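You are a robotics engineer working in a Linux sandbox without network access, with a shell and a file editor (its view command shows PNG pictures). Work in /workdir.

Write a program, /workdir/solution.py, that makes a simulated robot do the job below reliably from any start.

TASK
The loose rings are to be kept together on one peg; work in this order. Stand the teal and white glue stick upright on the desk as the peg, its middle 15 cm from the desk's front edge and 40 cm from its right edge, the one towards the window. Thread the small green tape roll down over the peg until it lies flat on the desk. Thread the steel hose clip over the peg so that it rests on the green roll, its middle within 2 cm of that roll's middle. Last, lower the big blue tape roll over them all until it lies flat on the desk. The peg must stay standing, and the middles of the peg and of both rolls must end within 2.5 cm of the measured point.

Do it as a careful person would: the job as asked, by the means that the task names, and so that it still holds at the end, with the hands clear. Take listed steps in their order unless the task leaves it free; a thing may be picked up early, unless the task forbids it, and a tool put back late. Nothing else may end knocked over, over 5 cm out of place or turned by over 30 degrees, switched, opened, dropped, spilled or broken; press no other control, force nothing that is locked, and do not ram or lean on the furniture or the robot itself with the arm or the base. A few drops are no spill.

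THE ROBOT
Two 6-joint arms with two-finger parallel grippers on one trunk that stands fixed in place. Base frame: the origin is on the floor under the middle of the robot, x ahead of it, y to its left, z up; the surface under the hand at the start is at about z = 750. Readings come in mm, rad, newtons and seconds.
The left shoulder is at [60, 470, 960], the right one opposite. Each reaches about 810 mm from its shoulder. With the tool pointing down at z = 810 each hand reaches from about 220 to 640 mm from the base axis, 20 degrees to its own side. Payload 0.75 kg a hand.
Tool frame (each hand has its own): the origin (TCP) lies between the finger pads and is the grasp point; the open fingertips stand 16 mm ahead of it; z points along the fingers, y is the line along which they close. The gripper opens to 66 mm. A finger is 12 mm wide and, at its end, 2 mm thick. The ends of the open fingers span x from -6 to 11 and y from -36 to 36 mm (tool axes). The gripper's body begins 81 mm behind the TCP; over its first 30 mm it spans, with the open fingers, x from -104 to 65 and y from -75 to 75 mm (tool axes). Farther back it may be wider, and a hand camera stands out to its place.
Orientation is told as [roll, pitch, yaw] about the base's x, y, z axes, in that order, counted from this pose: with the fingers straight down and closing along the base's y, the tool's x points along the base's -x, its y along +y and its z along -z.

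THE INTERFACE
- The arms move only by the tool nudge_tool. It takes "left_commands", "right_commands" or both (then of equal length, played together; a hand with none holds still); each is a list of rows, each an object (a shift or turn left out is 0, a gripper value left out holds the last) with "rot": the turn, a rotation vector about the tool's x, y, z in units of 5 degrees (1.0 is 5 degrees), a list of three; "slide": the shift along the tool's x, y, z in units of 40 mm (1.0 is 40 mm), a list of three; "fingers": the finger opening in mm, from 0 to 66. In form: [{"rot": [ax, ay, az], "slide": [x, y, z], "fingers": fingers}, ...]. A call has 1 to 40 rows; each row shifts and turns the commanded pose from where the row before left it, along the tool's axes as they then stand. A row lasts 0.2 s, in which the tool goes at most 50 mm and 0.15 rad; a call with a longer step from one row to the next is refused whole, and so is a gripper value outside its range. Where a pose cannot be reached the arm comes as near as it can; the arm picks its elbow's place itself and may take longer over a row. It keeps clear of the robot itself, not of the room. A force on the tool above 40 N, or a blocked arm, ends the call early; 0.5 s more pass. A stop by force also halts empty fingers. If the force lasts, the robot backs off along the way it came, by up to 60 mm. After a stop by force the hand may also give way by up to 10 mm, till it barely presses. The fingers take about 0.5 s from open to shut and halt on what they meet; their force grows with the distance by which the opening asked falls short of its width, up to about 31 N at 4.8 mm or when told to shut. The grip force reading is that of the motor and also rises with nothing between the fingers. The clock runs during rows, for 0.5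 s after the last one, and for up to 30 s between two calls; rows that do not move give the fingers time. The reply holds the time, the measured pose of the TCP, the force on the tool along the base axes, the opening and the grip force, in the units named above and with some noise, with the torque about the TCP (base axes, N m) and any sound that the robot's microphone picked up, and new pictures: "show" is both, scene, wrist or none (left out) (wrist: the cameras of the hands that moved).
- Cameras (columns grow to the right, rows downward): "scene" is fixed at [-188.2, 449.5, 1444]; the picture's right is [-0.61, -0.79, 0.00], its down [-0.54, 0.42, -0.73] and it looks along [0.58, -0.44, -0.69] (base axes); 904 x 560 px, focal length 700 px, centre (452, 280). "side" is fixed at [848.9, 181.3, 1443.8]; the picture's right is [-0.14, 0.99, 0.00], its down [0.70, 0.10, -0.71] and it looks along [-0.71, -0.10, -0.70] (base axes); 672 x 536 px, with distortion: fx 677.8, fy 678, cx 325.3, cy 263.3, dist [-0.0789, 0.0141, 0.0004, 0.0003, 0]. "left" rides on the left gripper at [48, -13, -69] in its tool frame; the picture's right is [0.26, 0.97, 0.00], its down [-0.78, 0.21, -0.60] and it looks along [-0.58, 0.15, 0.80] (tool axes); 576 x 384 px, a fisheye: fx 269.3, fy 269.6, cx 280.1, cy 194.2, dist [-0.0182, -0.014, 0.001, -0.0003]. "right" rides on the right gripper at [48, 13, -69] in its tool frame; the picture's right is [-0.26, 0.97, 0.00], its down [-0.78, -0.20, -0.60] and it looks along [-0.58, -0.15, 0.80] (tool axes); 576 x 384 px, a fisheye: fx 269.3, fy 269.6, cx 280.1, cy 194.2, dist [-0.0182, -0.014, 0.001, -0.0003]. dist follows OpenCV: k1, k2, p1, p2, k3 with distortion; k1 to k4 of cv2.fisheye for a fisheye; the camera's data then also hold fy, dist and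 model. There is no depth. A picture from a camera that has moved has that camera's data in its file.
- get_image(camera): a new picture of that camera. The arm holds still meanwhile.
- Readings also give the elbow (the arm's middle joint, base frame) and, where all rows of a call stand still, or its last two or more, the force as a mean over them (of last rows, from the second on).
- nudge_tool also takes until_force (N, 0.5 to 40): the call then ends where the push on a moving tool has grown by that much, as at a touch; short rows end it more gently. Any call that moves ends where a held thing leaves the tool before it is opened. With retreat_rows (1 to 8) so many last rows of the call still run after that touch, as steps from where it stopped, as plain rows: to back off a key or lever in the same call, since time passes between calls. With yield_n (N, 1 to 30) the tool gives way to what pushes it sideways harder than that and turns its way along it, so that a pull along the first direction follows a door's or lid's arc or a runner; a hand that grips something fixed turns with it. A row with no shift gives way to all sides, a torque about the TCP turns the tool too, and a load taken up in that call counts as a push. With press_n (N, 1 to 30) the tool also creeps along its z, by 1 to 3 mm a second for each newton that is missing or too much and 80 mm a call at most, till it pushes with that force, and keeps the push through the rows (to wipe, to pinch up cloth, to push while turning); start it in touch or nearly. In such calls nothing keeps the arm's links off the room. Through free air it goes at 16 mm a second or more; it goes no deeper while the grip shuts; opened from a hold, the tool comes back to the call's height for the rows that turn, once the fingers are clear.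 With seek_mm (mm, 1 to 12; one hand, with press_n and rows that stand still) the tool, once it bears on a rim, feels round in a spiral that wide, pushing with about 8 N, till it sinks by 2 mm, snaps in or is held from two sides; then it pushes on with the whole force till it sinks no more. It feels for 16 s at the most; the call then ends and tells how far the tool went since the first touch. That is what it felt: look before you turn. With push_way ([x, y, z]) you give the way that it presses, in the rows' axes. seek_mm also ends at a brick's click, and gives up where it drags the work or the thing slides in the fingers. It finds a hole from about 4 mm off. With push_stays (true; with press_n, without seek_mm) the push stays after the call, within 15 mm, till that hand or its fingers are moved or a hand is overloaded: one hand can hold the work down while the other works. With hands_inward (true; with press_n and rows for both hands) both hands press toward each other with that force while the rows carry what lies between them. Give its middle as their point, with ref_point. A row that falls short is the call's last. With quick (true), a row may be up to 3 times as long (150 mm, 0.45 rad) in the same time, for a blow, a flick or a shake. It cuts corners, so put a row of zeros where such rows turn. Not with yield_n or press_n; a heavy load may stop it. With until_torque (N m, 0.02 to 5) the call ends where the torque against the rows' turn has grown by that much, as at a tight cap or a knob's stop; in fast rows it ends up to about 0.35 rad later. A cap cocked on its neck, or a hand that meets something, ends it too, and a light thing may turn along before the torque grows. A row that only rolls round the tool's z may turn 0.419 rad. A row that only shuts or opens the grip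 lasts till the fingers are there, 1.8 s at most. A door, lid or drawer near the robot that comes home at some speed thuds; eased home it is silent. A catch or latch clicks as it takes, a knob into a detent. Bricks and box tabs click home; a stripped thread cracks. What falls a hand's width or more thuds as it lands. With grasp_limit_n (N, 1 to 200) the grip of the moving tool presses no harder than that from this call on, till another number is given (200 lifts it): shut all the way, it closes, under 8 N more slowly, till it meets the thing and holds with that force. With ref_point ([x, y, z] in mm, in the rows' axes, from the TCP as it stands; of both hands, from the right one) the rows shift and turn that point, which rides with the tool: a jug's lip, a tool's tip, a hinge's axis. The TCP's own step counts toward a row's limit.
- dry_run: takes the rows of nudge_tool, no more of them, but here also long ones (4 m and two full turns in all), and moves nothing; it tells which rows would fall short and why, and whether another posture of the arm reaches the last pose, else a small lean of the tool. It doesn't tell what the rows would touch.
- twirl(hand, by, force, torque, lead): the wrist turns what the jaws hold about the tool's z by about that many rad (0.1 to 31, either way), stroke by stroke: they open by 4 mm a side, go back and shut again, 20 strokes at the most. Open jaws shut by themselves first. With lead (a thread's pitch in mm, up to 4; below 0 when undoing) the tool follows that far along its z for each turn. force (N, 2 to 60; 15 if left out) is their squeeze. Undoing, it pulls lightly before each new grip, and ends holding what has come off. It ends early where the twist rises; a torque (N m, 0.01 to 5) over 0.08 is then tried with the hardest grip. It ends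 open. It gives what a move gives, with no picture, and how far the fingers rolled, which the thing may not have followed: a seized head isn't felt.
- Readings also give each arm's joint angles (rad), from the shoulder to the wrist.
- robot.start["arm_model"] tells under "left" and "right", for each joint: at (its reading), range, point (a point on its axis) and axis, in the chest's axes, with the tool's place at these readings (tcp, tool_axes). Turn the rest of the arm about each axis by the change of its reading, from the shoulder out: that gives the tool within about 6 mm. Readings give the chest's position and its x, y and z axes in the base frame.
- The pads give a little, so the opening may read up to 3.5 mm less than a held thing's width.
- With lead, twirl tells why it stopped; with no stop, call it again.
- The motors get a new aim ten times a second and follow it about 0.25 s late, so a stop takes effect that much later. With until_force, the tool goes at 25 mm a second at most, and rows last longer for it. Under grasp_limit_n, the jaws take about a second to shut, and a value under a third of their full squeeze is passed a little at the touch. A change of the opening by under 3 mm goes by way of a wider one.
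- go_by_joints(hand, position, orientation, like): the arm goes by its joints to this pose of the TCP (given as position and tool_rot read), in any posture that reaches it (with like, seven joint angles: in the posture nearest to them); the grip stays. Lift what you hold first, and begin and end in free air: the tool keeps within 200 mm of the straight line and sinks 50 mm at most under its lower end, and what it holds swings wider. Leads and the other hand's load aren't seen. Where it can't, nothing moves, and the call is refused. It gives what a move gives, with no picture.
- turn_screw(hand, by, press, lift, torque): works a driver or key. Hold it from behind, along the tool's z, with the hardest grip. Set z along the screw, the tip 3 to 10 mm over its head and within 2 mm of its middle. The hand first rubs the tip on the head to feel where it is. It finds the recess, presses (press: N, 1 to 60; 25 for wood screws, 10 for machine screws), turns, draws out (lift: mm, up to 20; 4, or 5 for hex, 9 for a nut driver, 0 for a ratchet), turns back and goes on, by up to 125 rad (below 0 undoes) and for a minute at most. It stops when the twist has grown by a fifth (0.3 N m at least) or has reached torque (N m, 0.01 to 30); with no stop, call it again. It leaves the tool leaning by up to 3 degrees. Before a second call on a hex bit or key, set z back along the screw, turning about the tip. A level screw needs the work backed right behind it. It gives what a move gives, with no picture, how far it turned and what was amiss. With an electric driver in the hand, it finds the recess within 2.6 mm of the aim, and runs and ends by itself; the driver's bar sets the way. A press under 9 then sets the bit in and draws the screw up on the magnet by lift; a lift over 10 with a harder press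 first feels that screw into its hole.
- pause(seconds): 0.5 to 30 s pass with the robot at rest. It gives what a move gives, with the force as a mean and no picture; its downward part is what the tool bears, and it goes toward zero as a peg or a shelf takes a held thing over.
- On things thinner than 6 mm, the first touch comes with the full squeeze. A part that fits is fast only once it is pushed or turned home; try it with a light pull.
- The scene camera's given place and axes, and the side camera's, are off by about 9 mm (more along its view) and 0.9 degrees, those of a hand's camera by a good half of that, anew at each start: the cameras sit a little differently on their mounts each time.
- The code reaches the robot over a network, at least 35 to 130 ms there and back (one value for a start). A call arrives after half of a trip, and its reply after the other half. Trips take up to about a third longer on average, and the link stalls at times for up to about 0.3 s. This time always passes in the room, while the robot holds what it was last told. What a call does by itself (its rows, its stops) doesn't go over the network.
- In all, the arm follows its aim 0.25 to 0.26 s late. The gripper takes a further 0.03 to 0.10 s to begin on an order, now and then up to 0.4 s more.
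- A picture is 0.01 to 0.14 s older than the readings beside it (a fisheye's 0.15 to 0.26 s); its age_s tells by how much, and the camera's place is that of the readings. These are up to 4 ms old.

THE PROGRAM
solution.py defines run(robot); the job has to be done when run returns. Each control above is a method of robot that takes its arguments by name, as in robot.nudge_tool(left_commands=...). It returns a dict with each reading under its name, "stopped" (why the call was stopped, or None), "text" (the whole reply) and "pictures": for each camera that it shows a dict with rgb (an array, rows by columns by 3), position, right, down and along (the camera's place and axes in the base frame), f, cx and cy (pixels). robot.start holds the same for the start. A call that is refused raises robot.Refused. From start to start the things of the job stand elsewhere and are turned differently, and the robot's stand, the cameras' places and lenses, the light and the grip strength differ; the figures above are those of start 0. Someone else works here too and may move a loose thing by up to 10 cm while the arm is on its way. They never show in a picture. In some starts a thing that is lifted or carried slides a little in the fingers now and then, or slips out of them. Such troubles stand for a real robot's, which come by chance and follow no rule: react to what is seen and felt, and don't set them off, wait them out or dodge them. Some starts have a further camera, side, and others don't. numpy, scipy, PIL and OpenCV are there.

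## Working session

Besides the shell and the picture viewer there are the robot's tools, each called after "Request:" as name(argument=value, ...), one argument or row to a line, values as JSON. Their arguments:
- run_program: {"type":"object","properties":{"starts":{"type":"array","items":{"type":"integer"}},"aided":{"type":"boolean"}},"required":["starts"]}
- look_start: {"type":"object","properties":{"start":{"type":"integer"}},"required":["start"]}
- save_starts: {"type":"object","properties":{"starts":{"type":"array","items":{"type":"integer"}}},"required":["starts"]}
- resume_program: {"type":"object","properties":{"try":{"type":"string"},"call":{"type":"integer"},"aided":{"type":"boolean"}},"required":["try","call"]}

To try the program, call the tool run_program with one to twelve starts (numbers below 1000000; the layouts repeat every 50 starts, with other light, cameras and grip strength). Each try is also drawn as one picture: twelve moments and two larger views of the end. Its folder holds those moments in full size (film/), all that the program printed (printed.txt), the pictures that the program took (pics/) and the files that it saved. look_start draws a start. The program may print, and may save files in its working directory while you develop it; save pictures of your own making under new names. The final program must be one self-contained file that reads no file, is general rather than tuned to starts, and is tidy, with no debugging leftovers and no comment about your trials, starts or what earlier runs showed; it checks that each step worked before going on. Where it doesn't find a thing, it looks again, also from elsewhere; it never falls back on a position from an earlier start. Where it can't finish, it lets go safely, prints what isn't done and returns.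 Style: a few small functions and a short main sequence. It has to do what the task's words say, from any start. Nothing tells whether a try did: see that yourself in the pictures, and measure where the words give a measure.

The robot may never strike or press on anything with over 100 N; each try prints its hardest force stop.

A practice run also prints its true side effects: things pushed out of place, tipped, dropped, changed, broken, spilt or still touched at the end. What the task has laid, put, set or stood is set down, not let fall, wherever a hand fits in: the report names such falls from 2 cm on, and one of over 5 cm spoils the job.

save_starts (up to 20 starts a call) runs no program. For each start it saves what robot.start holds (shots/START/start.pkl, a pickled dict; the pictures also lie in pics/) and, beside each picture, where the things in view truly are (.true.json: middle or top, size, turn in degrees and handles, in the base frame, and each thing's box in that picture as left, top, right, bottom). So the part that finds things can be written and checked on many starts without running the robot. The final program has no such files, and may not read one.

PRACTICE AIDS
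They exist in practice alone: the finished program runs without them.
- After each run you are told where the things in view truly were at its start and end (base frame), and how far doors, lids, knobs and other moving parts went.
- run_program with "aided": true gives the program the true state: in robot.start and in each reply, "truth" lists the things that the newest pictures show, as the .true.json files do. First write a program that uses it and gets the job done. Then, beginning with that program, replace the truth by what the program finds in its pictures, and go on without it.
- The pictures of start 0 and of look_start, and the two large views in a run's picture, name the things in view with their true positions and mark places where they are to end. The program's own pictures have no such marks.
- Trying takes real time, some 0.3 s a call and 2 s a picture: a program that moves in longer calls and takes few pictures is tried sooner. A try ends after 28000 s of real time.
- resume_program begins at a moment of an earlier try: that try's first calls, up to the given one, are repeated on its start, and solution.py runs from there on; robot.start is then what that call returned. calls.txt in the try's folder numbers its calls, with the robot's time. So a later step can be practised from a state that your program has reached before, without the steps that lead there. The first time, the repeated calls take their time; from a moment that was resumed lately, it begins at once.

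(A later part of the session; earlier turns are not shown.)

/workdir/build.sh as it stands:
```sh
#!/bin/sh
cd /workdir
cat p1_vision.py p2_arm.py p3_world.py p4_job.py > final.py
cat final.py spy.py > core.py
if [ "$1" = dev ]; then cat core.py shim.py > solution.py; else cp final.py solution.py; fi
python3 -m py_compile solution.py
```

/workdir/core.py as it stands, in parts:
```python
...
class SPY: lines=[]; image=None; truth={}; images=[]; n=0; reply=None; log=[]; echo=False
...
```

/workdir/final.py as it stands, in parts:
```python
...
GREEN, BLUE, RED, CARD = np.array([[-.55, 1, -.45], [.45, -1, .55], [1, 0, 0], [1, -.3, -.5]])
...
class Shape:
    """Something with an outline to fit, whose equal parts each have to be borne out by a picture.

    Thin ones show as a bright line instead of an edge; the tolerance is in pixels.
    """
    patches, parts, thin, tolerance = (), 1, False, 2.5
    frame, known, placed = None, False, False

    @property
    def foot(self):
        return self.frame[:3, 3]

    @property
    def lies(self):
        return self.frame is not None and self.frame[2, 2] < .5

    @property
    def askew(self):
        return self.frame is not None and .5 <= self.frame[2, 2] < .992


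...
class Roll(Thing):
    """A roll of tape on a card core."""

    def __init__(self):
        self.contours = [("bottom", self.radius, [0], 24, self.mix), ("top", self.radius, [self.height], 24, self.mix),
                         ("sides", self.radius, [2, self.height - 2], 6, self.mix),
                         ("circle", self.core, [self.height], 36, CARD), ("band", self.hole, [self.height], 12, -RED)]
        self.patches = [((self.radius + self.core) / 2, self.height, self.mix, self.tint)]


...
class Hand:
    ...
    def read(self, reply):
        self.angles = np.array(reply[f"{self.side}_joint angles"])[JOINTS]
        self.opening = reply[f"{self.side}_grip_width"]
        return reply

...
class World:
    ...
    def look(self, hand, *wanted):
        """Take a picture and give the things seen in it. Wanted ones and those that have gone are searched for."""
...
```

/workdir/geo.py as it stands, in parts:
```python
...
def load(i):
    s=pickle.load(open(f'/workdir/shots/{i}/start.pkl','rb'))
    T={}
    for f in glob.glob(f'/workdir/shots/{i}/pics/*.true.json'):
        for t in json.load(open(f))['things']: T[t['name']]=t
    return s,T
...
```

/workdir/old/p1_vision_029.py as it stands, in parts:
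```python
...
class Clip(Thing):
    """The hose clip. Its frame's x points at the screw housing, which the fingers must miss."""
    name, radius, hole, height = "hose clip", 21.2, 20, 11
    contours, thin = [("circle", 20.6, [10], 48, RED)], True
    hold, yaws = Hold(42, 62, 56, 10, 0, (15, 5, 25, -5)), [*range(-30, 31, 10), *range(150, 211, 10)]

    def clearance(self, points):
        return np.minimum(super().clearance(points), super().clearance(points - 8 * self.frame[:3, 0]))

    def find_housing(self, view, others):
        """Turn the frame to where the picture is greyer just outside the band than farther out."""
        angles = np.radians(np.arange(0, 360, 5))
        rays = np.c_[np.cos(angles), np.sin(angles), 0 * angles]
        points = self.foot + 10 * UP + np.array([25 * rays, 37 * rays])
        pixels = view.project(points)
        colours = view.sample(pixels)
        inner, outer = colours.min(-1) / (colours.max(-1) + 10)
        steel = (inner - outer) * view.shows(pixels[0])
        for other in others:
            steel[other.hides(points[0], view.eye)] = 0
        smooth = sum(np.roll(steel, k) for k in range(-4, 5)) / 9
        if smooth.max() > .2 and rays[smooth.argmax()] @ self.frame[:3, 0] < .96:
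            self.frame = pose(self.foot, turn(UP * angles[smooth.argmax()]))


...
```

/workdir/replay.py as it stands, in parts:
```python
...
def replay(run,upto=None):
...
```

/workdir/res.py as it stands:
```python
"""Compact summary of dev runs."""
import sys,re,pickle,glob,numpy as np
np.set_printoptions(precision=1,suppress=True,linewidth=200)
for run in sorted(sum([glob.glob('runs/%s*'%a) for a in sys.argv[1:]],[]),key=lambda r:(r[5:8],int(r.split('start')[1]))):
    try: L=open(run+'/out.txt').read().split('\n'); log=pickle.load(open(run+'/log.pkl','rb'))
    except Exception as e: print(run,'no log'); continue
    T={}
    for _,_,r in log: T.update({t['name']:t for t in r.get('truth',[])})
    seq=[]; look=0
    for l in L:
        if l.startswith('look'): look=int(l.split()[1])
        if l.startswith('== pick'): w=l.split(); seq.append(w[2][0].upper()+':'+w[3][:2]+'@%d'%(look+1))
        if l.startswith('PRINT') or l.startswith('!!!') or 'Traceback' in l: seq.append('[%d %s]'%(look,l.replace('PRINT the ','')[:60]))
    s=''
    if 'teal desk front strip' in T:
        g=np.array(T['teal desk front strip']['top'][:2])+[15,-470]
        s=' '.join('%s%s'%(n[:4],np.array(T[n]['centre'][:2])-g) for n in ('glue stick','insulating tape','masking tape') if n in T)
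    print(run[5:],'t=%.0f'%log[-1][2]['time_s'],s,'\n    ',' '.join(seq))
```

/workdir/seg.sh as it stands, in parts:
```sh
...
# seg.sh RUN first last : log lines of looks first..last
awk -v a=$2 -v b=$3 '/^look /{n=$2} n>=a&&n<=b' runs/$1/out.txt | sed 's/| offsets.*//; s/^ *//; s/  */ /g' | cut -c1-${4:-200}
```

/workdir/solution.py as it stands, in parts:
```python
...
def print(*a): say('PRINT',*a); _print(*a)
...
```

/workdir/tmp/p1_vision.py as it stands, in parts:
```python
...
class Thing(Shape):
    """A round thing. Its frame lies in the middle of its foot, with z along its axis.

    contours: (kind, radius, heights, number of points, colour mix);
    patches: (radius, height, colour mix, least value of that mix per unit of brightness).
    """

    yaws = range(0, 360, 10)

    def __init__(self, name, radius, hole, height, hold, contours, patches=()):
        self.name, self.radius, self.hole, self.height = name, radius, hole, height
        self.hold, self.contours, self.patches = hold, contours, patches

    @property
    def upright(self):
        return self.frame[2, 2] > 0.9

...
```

```bash
cd /workdir; for p in p1_vision p2_arm p3_world p4_job; do cp $p.py old/${p}_034.py; done; ./build.sh; cp final.py old/final_034.py; grep -h AFTER runs/034*/out.txt; python3 res.py 034 | sed 's/PRINT Trying again: the //g; s/PRINT//g' | cut -c1-520;  awk '/FAULT/{f=1} f' runs/034_start71/out.txt | sed 's/| offsets.*//; s/^ *//; s/  */ /g' | grep -B22 -A3 "in the right hand's way" | grep -v '^best\|^fit desk' | sed 's/desk err\[[^]]*\];*//' | cut -c1-170
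```

```text
== AFTER [('glue', [-4.0, 17.0, 50.0], 20), ('insu', [7.0, 6.0, 9.0], 0), ('hose', [4.0, 5.0, 25.0], 0), ('mask', [10.0, 6.0, 12.0], 0)]
== AFTER [('glue', [17.0, -4.0, 50.0], 18), ('insu', [7.0, 6.0, 9.0], 0), ('hose', [10.0, 4.0, 25.0], 0), ('mask', [5.0, 2.0, 12.0], 0)]
== AFTER [('glue', [2.0, -12.0, 50.0], 22), ('insu', [6.0, 4.0, 9.0], 0), ('hose', [3.0, -4.0, 25.0], 0), ('mask', [10.0, 5.0, 12.0], 0)]
034_start31 t=904 glue[2. 9.] insu[-1. 13.] mask[1. 9.] 
     R:gl@6 R:gr@21 R:ho@38 R:bl@54 R:bl@76 [82 glue stick has left its place.] R:gl@93 [93 glue stick lies otherwise than plann] R:gl@94 R:ho@112 R:gr@129 R:gl@146 R:gr@161 R:ho@178 R:bl@194 [210  The peg stands with all three rings on it.]
034_start71 t=843 glue[3. 2.] insu[5. 1.] mask[3. 4.] 
     R:gl@6 R:gr@21 R:ho@38 R:bl@54 R:bl@74 [78  Trying again: something is in the right hand's way.] R:bl@79 [85 glue stick has left its place.] R:gl@96 R:ho@121 R:gr@138 R:gl@155 R:gr@170 R:ho@187 R:bl@203 [219  The peg stands with all three rings on it.]
034_start81 t=977 glue[5. 7.] insu[5. 8.] mask[5. 7.] 
     R:gl@6 R:gr@21 R:ho@38 R:bl@54 [60 !!! stopped stopped in row 13 (right hand): the held thing l] [60 blue tape roll slipped out of the fi] R:bl@62 R:bl@83 [89 glue stick has left its place.] R:gl@100 [100 glue stick lies otherwise than plann] R:gl@101 R:ho@119 R:gr@136 R:gl@153 R:gr@168 R:ho@185 R:bl@201 [207 !!! stopped stopped in row 9 (right hand): the held thing le] [207 blue tape roll slipped out of the fi] R:bl@209 [225  The peg stands with all three rings on it.]
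fit green vis 0.42 match 0.75 shift [0.4 0.8 0.6] [ 0.1 -0. 0. ]
fit hose c vis 0.73 match 0.92 shift [ 0.2 -0.9 -0.5] [ 0. 0. -0.]
fit blue t vis 0.71 match 0.86 shift [ 0.4 -0.3 -1.3] [-0.2 0. 0. ]
seen green err[-3. -2.5 0. ]; hose err[-4.1 -1.8 -0.1]; blue err[-2.9 -2.3 -0.1] 
glide right [385.5 -77.5 821.6] yaw 20 lean 25 err [ 1.5 -1.3 0.4] t=312
look 77 right [387.1 -78.8 822. ] ['blue ']
fit glue s vis 0.34 match 0.46 shift [-0.7 -0.9 -0.1] [-0. -0. -0.]
fit green vis 0.32 match 0.82 shift [-1.3 0.7 -0.5] [-0.1 -0.1 0.1]
fit hose c vis 0.73 match 0.94 shift [-0.2 -0.4 -1.3] [ 0.1 -0.1 -0. ]
fit blue t vis 0.71 match 0.89 shift [ 0. -0. -1.] [-0.1 -0.1 0. ]
seen green err[-3.1 -2.3 0.1]; hose err[-4.1 -1.9 -0.1]; blue err[-3. -2.4 -0.2] 
glide right [385.4 -77.6 803.6] yaw 20 lean 25 err [ 0.8 -0.5 0.1] t=314
look 78 right [386.2 -78. 803.7] ['blue ']
fit glue s vis 0.15 match 0.67 shift [ 0.1 -1.1 -0.3] [ 0.1 0. -0.1]
fit green vis 0.26 match 0.82 shift [0.4 0.1 0.5] [ 0.1 0.1 -0. ]
fit hose c vis 0.58 match 0.93 shift [ 0.6 -0.5 -0.7] [ 0.1 -0. -0. ]
fit blue t vis 0.79 match 0.87 shift [ 0.6 -0.1 -0.3] [-0.2 -0.1 0. ]
seen green err[-3. -2.2 0.1]; hose err[-4.1 -2. -0.1]; blue err[-2.9 -2.4 -0.2] 
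glide right [385.5 -77.6 781.5] yaw 20 lean 25 err [1.4 1.2 5.8] t=316
glide right [385.5 -77.6 781.5] yaw 20 lean 25 err [1.3 4. 5.4] t=317
glide right [385.5 -77.6 781.5] yaw 20 lean 25 err [1.6 2.2 4.3] t=318
glide right [385.5 -77.6 781.5] yaw 20 lean 25 err [2.2 2.1 4.8] t=319
PRINT Trying again: something is in the right hand's way.
== pick right blue tape roll [ 361.9 -145.3 781.6] yaw 120 lean 25 call 218
glide right [387.7 -75.5 900. ] yaw 20 lean 26 err [ -6.3 -1.6 -21.2] t=323
glide right [381.4 -77.2 900. ] yaw 20 lean 23 err [-0.1 -0.4 0.8] t=324
```

```bash
cd /workdir; ./build.sh; diff old/final_029.py solution.py | grep '^>' | cut -c3-; awk 'length>120' solution.py; wc -l solution.py
```

```text
MOST_STEPS = 32
    def lies(self):
        return self.frame is not None and self.frame[2, 2] < .5

    @property
    def askew(self):
        return self.frame is not None and .5 <= self.frame[2, 2] < .992
    patches: (radius, height, colour mix, least value of that mix per unit of brightness);
    tilts: how it may come to rest after a fall or a knock, each with the step between headings to try.
    yaws, tilts = range(0, 360, 10), {14: 30}
    tilts = {24: 12, 44: 8, 90: 6}
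        if not self.lies:
    contours, thin, tilts = [("circle", 20.6, [10], 48, RED)], True, {}
    def rise(self, way=UP):
                self.glide(shifted(self.frame, way / way[2] * (TRAVEL_Z - self.frame[2, 3])), 10)
def tilted(heading, tilt):
    """The axes of a thing that is tilted towards a heading."""
    return Rotation.from_euler("ZY", [heading, tilt], degrees=True).as_matrix()
        rest = [3, .1, .1, .02] if thing.askew else [.3, .003, .003, .1 if thing.lies else .02]
        self.loosen(thing, [doubt, doubt, *rest])
            return False if visible > .5 and matched < .4 else None
    def places(self, view, thing, tilt):
        """Where a thing might be in a picture: beside the others, nested with them or, if askew, propped on them."""
        feet[:, 2] += thing.radius * np.sin(np.radians(tilt))
        if 0 < tilt < 90 and thing is self.peg:
            return feet[apart(feet, self.goal if self.green.frame is None else self.green.foot) < 16]
        if 0 < tilt < 90:
            props = [self.goal] + [other.foot for other in self.others(thing)]
            return feet[apart(feet[:, None], np.array(props)).min(1) < thing.radius + 45]
            nested = apart(feet, other.foot) < (20 if thing.placed else 11 * other.placed)
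                feet[nested, 2] += other.height
            feet = feet[nested | (apart(feet, other.foot) > other.radius + thing.radius - 8) | (other is self.clip)]
    def guesses(self, view, thing):
        """The frames of a thing that fit a picture best, one for each tilt; only a lost thing may be tilted."""
        found = []
        for tilt, step in {0: 360, **(thing.tilts if thing.known else {})}.items():
            feet = self.places(view, thing, tilt)
            frame, score = max((best_place(view, thing, feet, tilted(way, tilt)) for way in range(0, 360, step)),
                               key=lambda guess: guess[1])
            found += [(score - .1 * (0 < tilt < 90), frame)] * int(score > .3)
        return [frame for _, frame in sorted(found, key=lambda guess: -guess[0])]

        """Look for a thing anywhere in the picture."""
        for frame in self.guesses(view, thing):
            before = thing.frame, self.covariance.copy()
            self.put(thing, frame, 25)
            if self.sight(hand, view, thing, strict=True):
                if thing is self.green and self.clip in self.others(thing) and not self.clip.placed \
                        and apart(self.clip.foot, thing.foot) < 25:
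                    self.clip.frame = None      # the roll's core can pass for the clip
                thing.known = True
                return True
        return False
    """Look from one post after the other till no thing is missing, but for seated rings under a thing askew."""
        covered = any(thing.askew for thing in world.things)
        if all(covered and thing.placed and thing is not world.peg for thing in missing):
def opening_for(world, thing):
    """How wide the fingers come down on a thing; among nested things there is little room."""
    nested = any(apart(other.foot, thing.foot) < thing.radius for other in world.others(thing))
    return thing.hold.after if nested else thing.hold.before


        to_take, take = best_turn(world, hand, thing, thing.frame, grip, opening_for(world, thing), thing.yaws)
    if thing.lies:
            target = pose(spot + UP * thing.radius, tilted(heading, 90)) @ pose(-UP * thing.height / 2)
    planned, grip, opening = thing.frame, np.linalg.solve(thing.frame, tool), opening_for(world, thing)
    visit(world, hand, stand_off(tool), opening)
        hand.fingers(opening)
    hand.rise(thing.frame[:3, 2] if thing is world.peg and thing.askew else UP)
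        if not thing.placed or thing.frame is None or thing.lies or thing.askew \
            askew = [thing for thing in world.things if thing.askew]
            if askew:
                shift_one(world, askew)
            else:
                advance(world, *things_left(world))
1017 solution.py
```

```bash
cd /workdir; python3 - <<'E'
def sub(f,a,b):
    s=open(f).read(); assert s.count(a)==1,(f,a,s.count(a)); open(f,'w').write(s.replace(a,b))
sub('p1_vision.py',"    patches, parts, thin, tolerance = (), 1, False, 2.5\n","    patches, tilts, parts, thin, tolerance = (), {}, 1, False, 2.5\n")
sub('p1_vision.py',"    yaws, tilts = range(0, 360, 10), {14: 30}\n","    yaws = range(0, 360, 10)\n")
sub('p1_vision.py','''    contours, thin, tilts = [("circle", 20.6, [10], 48, RED)], True, {}\n''','''    contours, thin = [("circle", 20.6, [10], 48, RED)], True\n''')
sub('p1_vision.py','''    """A roll of tape on a card core."""\n''','''    """A roll of tape on a card core."""\n    tilts = {14: 30}\n''')
E
./build.sh dev; cat > tmp/chk.py <<'E'
import sys; sys.path.insert(0,'.')
from replay import *
W,h,wanted=replay('runs/026_start71',upto=2)
W.desk.frame=None; print(W.desk.known,[t.name for t in W.look(h,W.desk)])
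E
python3 tmp/chk.py; ./build.sh; for p in p1_vision p2_arm p3_world p4_job; do cp $p.py old/${p}_035.py; done; cp final.py old/final_035.py
```

```text
True []
```

Request:
run_program(
  starts=[70],
)

```text
start 70: the program ran to its end; ended at 390 s after 258 calls; force stops 0; side effects: none; picture: runs/035_start70/film.png
truly, at the start (base frame, mm): glue stick middle [452.0, 59.0, 798.0], turned -84.0 degrees; teal desk front strip top [385.0, 400.0, 750.0], turned -90.0 degrees; insulating tape middle [288.0, 88.0, 759.0], turned 148.0 degrees; hose clip middle [343.0, -207.0, 756.0], turned 125.0 degrees; masking tape middle [389.0, 367.0, 762.0], turned -177.0 degrees; green-spot cap middle [561.0, 11.0, 821.0], turned -40.0 degrees; green-topped cylinder middle [561.0, 11.0, 789.0], turned -40.0 degrees; pass bin middle [595.0, -105.0, 775.0], turned -90.0 degrees; blue-spot cap middle [561.0, 83.0, 821.0], turned -90.0 degrees; orange-spot cap middle [629.0, 11.0, 821.0], turned 60.0 degrees; mode dial middle [546.0, 181.0, 802.0], turned to 0.0 degrees (shut 0.0, open 60.0); speed dial middle [546.0, 246.0, 802.0], turned to 90.0 degrees (shut 0.0, open 180.0); blue-topped cylinder middle [561.0, 83.0, 789.0], turned -90.0 degrees; reject bin middle [595.0, -235.0, 775.0], turned -90.0 degrees; rear belt selector middle [546.0, 312.0, 802.0], turned to 0.0 degrees (shut -45.0, open 45.0); orange-topped cylinder middle [629.0, 11.0, 789.0], turned 60.0 degrees
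truly, at the end (base frame, mm): glue stick middle [402.0, -68.0, 798.0], turned -35.0 degrees; teal desk front strip top [385.0, 400.0, 750.0], turned -90.0 degrees; insulating tape middle [402.0, -65.0, 759.0], turned 77.0 degrees; hose clip middle [402.0, -64.0, 775.0], turned 131.0 degrees; masking tape middle [405.0, -66.0, 762.0], turned -142.0 degrees; front belt selector middle [546.0, 378.0, 802.0], turned to 0.0 degrees (shut -45.0, open 45.0); rear belt selector middle [546.0, 312.0, 802.0], turned to 0.0 degrees (shut -45.0, open 45.0); speed dial middle [546.0, 246.0, 802.0], turned to 90.0 degrees (shut 0.0, open 180.0); power switch middle [609.0, 390.0, 796.0], turned to 11.0 degrees (shut -11.0, open 11.0); mode dial middle [546.0, 181.0, 802.0], turned to 0.0 degrees (shut 0.0, open 60.0); speed table note middle [569.0, 479.0, 751.0]; jog button middle [609.0, 265.0, 794.0], slid to -0.0 (shut 0.0, open 3.0); reject bin middle [595.0, -235.0, 775.0], turned -90.0 degrees; reset button middle [609.0, 230.0, 794.0], slid to -0.0 (shut 0.0, open 3.0); emergency stop button middle [608.0, 179.0, 819.0], slid to 0.0 (shut 0.0, open 6.0); blue-spot cap middle [561.0, 83.0, 821.0], turned -90.0 degrees
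truly, parts that move: mode dial turns from 0 (shut) to 60 (open) degrees: 0 at the start, 0 to 0 on the way, 0 at the end; speed dial turns from 0 (shut) to 180 (open) degrees: 90 at the start, 90 to 90 on the way, 90 at the end; rear belt selector turns from -45 (shut) to 45 (open) degrees: 0 at the start, 0 to 0 on the way, 0 at the end; front belt selector turns from -45 (shut) to 45 (open) degrees: 0 at the start, 0 to 0 on the way, 0 at the end; power switch turns from -11 (shut) to 11 (open) degrees: 11 at the start, 11 to 11 on the way, 11 at the end; jog button slides from 0 (shut) to 3 (open) mm: -0 at the start, -0 to -0 on the way, -0 at the end; reset button slides from 0 (shut) to 3 (open) mm: -0 at the start, -0 to -0 on the way, -0 at the end; emergency stop button slides from 0 (shut) to 6 (open) mm: 0 at the start, 0 to 0 on the way, 0 at the end
Trying again: the blue tape roll slipped out of the fingers.
Trying again: the blue tape roll slipped out of the fingers.
The peg stands with all three rings on it.
```

```bash
cd /workdir; cat > t_blue.py <<'E'
"""Every lift of a thing in the dev runs: grip force, width, lean, outcome."""
import sys,pickle,glob,numpy as np
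N=['glue stick','insulating tape','hose clip','masking tape']; rows=[]
for run in sorted(glob.glob('runs/0[1-3]*')):
    try: log=pickle.load(open(run+'/log.pkl','rb'))
    except Exception: continue
    T={}; cur={}
    for i,(name,k,r) in enumerate(log):
        T.update({t['name']:t for t in r.get('truth',[])})
        for s in ('left','right'):
            c=k.get(s+'_commands')
            if c and 'fingers' in c[0]:
                if s in cur: rows.append(cur.pop(s))
                if c[0]['fingers']==0 and r[s+'_grip_width']>10 and all(n in T for n in N):
                    p=np.array(r[s+'_position']); w=r[s+'_grip_width']
                    n=N[3] if w<20.5 else N[0] if w<30 else N[2] if w<52 else N[1]
                    cur[s]=dict(run=run[5:],s=s,n=n,F=r[s+'_gripper_force'],w=w,z=p[2],rot=r[s+'_tool_rot'],slip=False,t=r['time_s'],ws=[],z0=T[n]['centre'][2])
            elif s in cur:
                cur[s]['ws'].append(r[s+'_grip_width'])
                if r[s+'_grip_width']<8 or r.get('stopped') and 'left the tool' in r['stopped']: cur[s]['slip']=True; rows.append(cur.pop(s))
for n in N:
    R=[r for r in rows if r['n']==n]; print(n,len(R),'slips',sum(r['slip'] for r in R),'F pct',np.percentile([r['F'] for r in R],[0,10,50,90,100]).round(1))
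B=[r for r in rows if r['n']==N[3] and not r['slip']]
print('blue ok: w',np.percentile([r['w'] for r in B],[0,10,50,90,100]).round(1),'min w',np.percentile([min(r['ws']) for r in B if r['ws']],[0,10,50,90,100]).round(1))
for r in rows:
    if r['slip']: print(r['run'],r['s'],r['n'],'F',r['F'],'w',r['w'],'z',r['z'],r['ws'])
E
python3 t_blue.py; cat > tmp/chk.py <<'E'
import sys; sys.path.insert(0,'.')
from replay import *
for run in ('026_start71','026_start36','026_start37','026_start38'):
    W,h,wanted=replay('runs/'+run,upto=2)
    W.desk.frame=None; SPY.lines=[]; print([t.name for t in W.look(h,W.desk)],SPY.lines[1:3])
E
./build.sh dev; python3 tmp/chk.py; ./build.sh
```

```text
[] ['    best desk   0.47 [ 257.4 -519.2  750. ] 2456 0.2s', '    fit desk   vis 1.00 match 0.99 shift [-7.5 -6.1  0.6] [-0.1 -0.  -0.3]']
[] ['    best desk   0.41 [ 259.3 -516.1  750. ] 2756 0.2s', '    fit desk   vis 0.96 match 1.00 shift [-4.  -7.5  0.9] [-0.3 -0.  -0.2]']
[] ['    best desk   0.35 [ 401.  -417.1  750. ] 2624 0.2s', '    fit desk   vis 0.50 match 0.07 shift [-7.  -4.  -0.6] [-0.   0.2  0. ]']
[] ['    best desk   0.40 [ 152.8 -473.2  750. ] 2632 0.2s', '    fit desk   vis 0.97 match 0.67 shift [ 7.5  4.4 -1.5] [ 0.8  0.1 -0.2]']Traceback (most recent call last):
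  File "/workdir/t_blue.py", line 8, in <module>
    for i,(name,k,r) in enumerate(log):
          ^^^^^^^^^^
ValueError: not enough values to unpack (expected 3, got 2)
```

```bash
cd /workdir; sed -i "s/    T={}; cur={}/    T={}; cur={}\n    if len(log[0])!=3: continue/" t_blue.py; python3 t_blue.py | cut -c1-200
```

```text
glue stick 120 slips 2 F pct [20.6 24.1 32.4 33.2 33.8]
insulating tape 97 slips 4 F pct [20.6 22.5 31.1 33.2 33.8]
hose clip 81 slips 1 F pct [20.4 21.2 31.2 33.3 33.8]
masking tape 146 slips 8 F pct [20.4 22.4 31.  33.3 34. ]
blue ok: w [15.  15.3 16.6 17.7 18. ] min w [14.9 15.2 16.4 17.7 17.9]
014_start11 right masking tape F 33.2 w 15.5 z 783.3 [15.5, 0.1]
014_start13 right masking tape F 31.0 w 17.9 z 781.9 [17.9, 17.8, 17.8, 17.8, 0.0]
016_start19 right masking tape F 32.5 w 17.2 z 782.5 [17.2, 0.2]
016_start20 right insulating tape F 32.8 w 59.6 z 769.3 [59.6, 0.1]
016_start23 left masking tape F 34.0 w 16.9 z 781.0 [16.9, 0.1]
018_start21 right insulating tape F 30.1 w 59.7 z 774.6 [59.7, 0.3]
018_start21 right insulating tape F 29.9 w 60.3 z 776.3 [60.3, 0.0]
027_start30 right glue stick F 33.1 w 23.6 z 769.5 [23.6, 0.0]
027_start9 right hose clip F 33.2 w 40.8 z 773.4 [40.8, 0.1]
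027_start9 right masking tape F 33.3 w 17.5 z 782.9 [17.5, 0.0]
028_start30 right glue stick F 33.0 w 23.3 z 769.4 [23.3, 0.4]
032_start28 left masking tape F 25.1 w 17.8 z 783.0 [17.8, 0.1]
033_start21 right insulating tape F 30.0 w 59.1 z 775.8 [59.1, 0.0]
034_start81 right masking tape F 33.0 w 15.3 z 786.3 [15.3, 0.1]
034_start81 right masking tape F 33.2 w 17.2 z 786.8 [17.2, 0.1]
```

```bash
cd /workdir && cmp solution.py old/final_035.py && echo same && wc -l solution.py
```

```text
same
1018 solution.py
```

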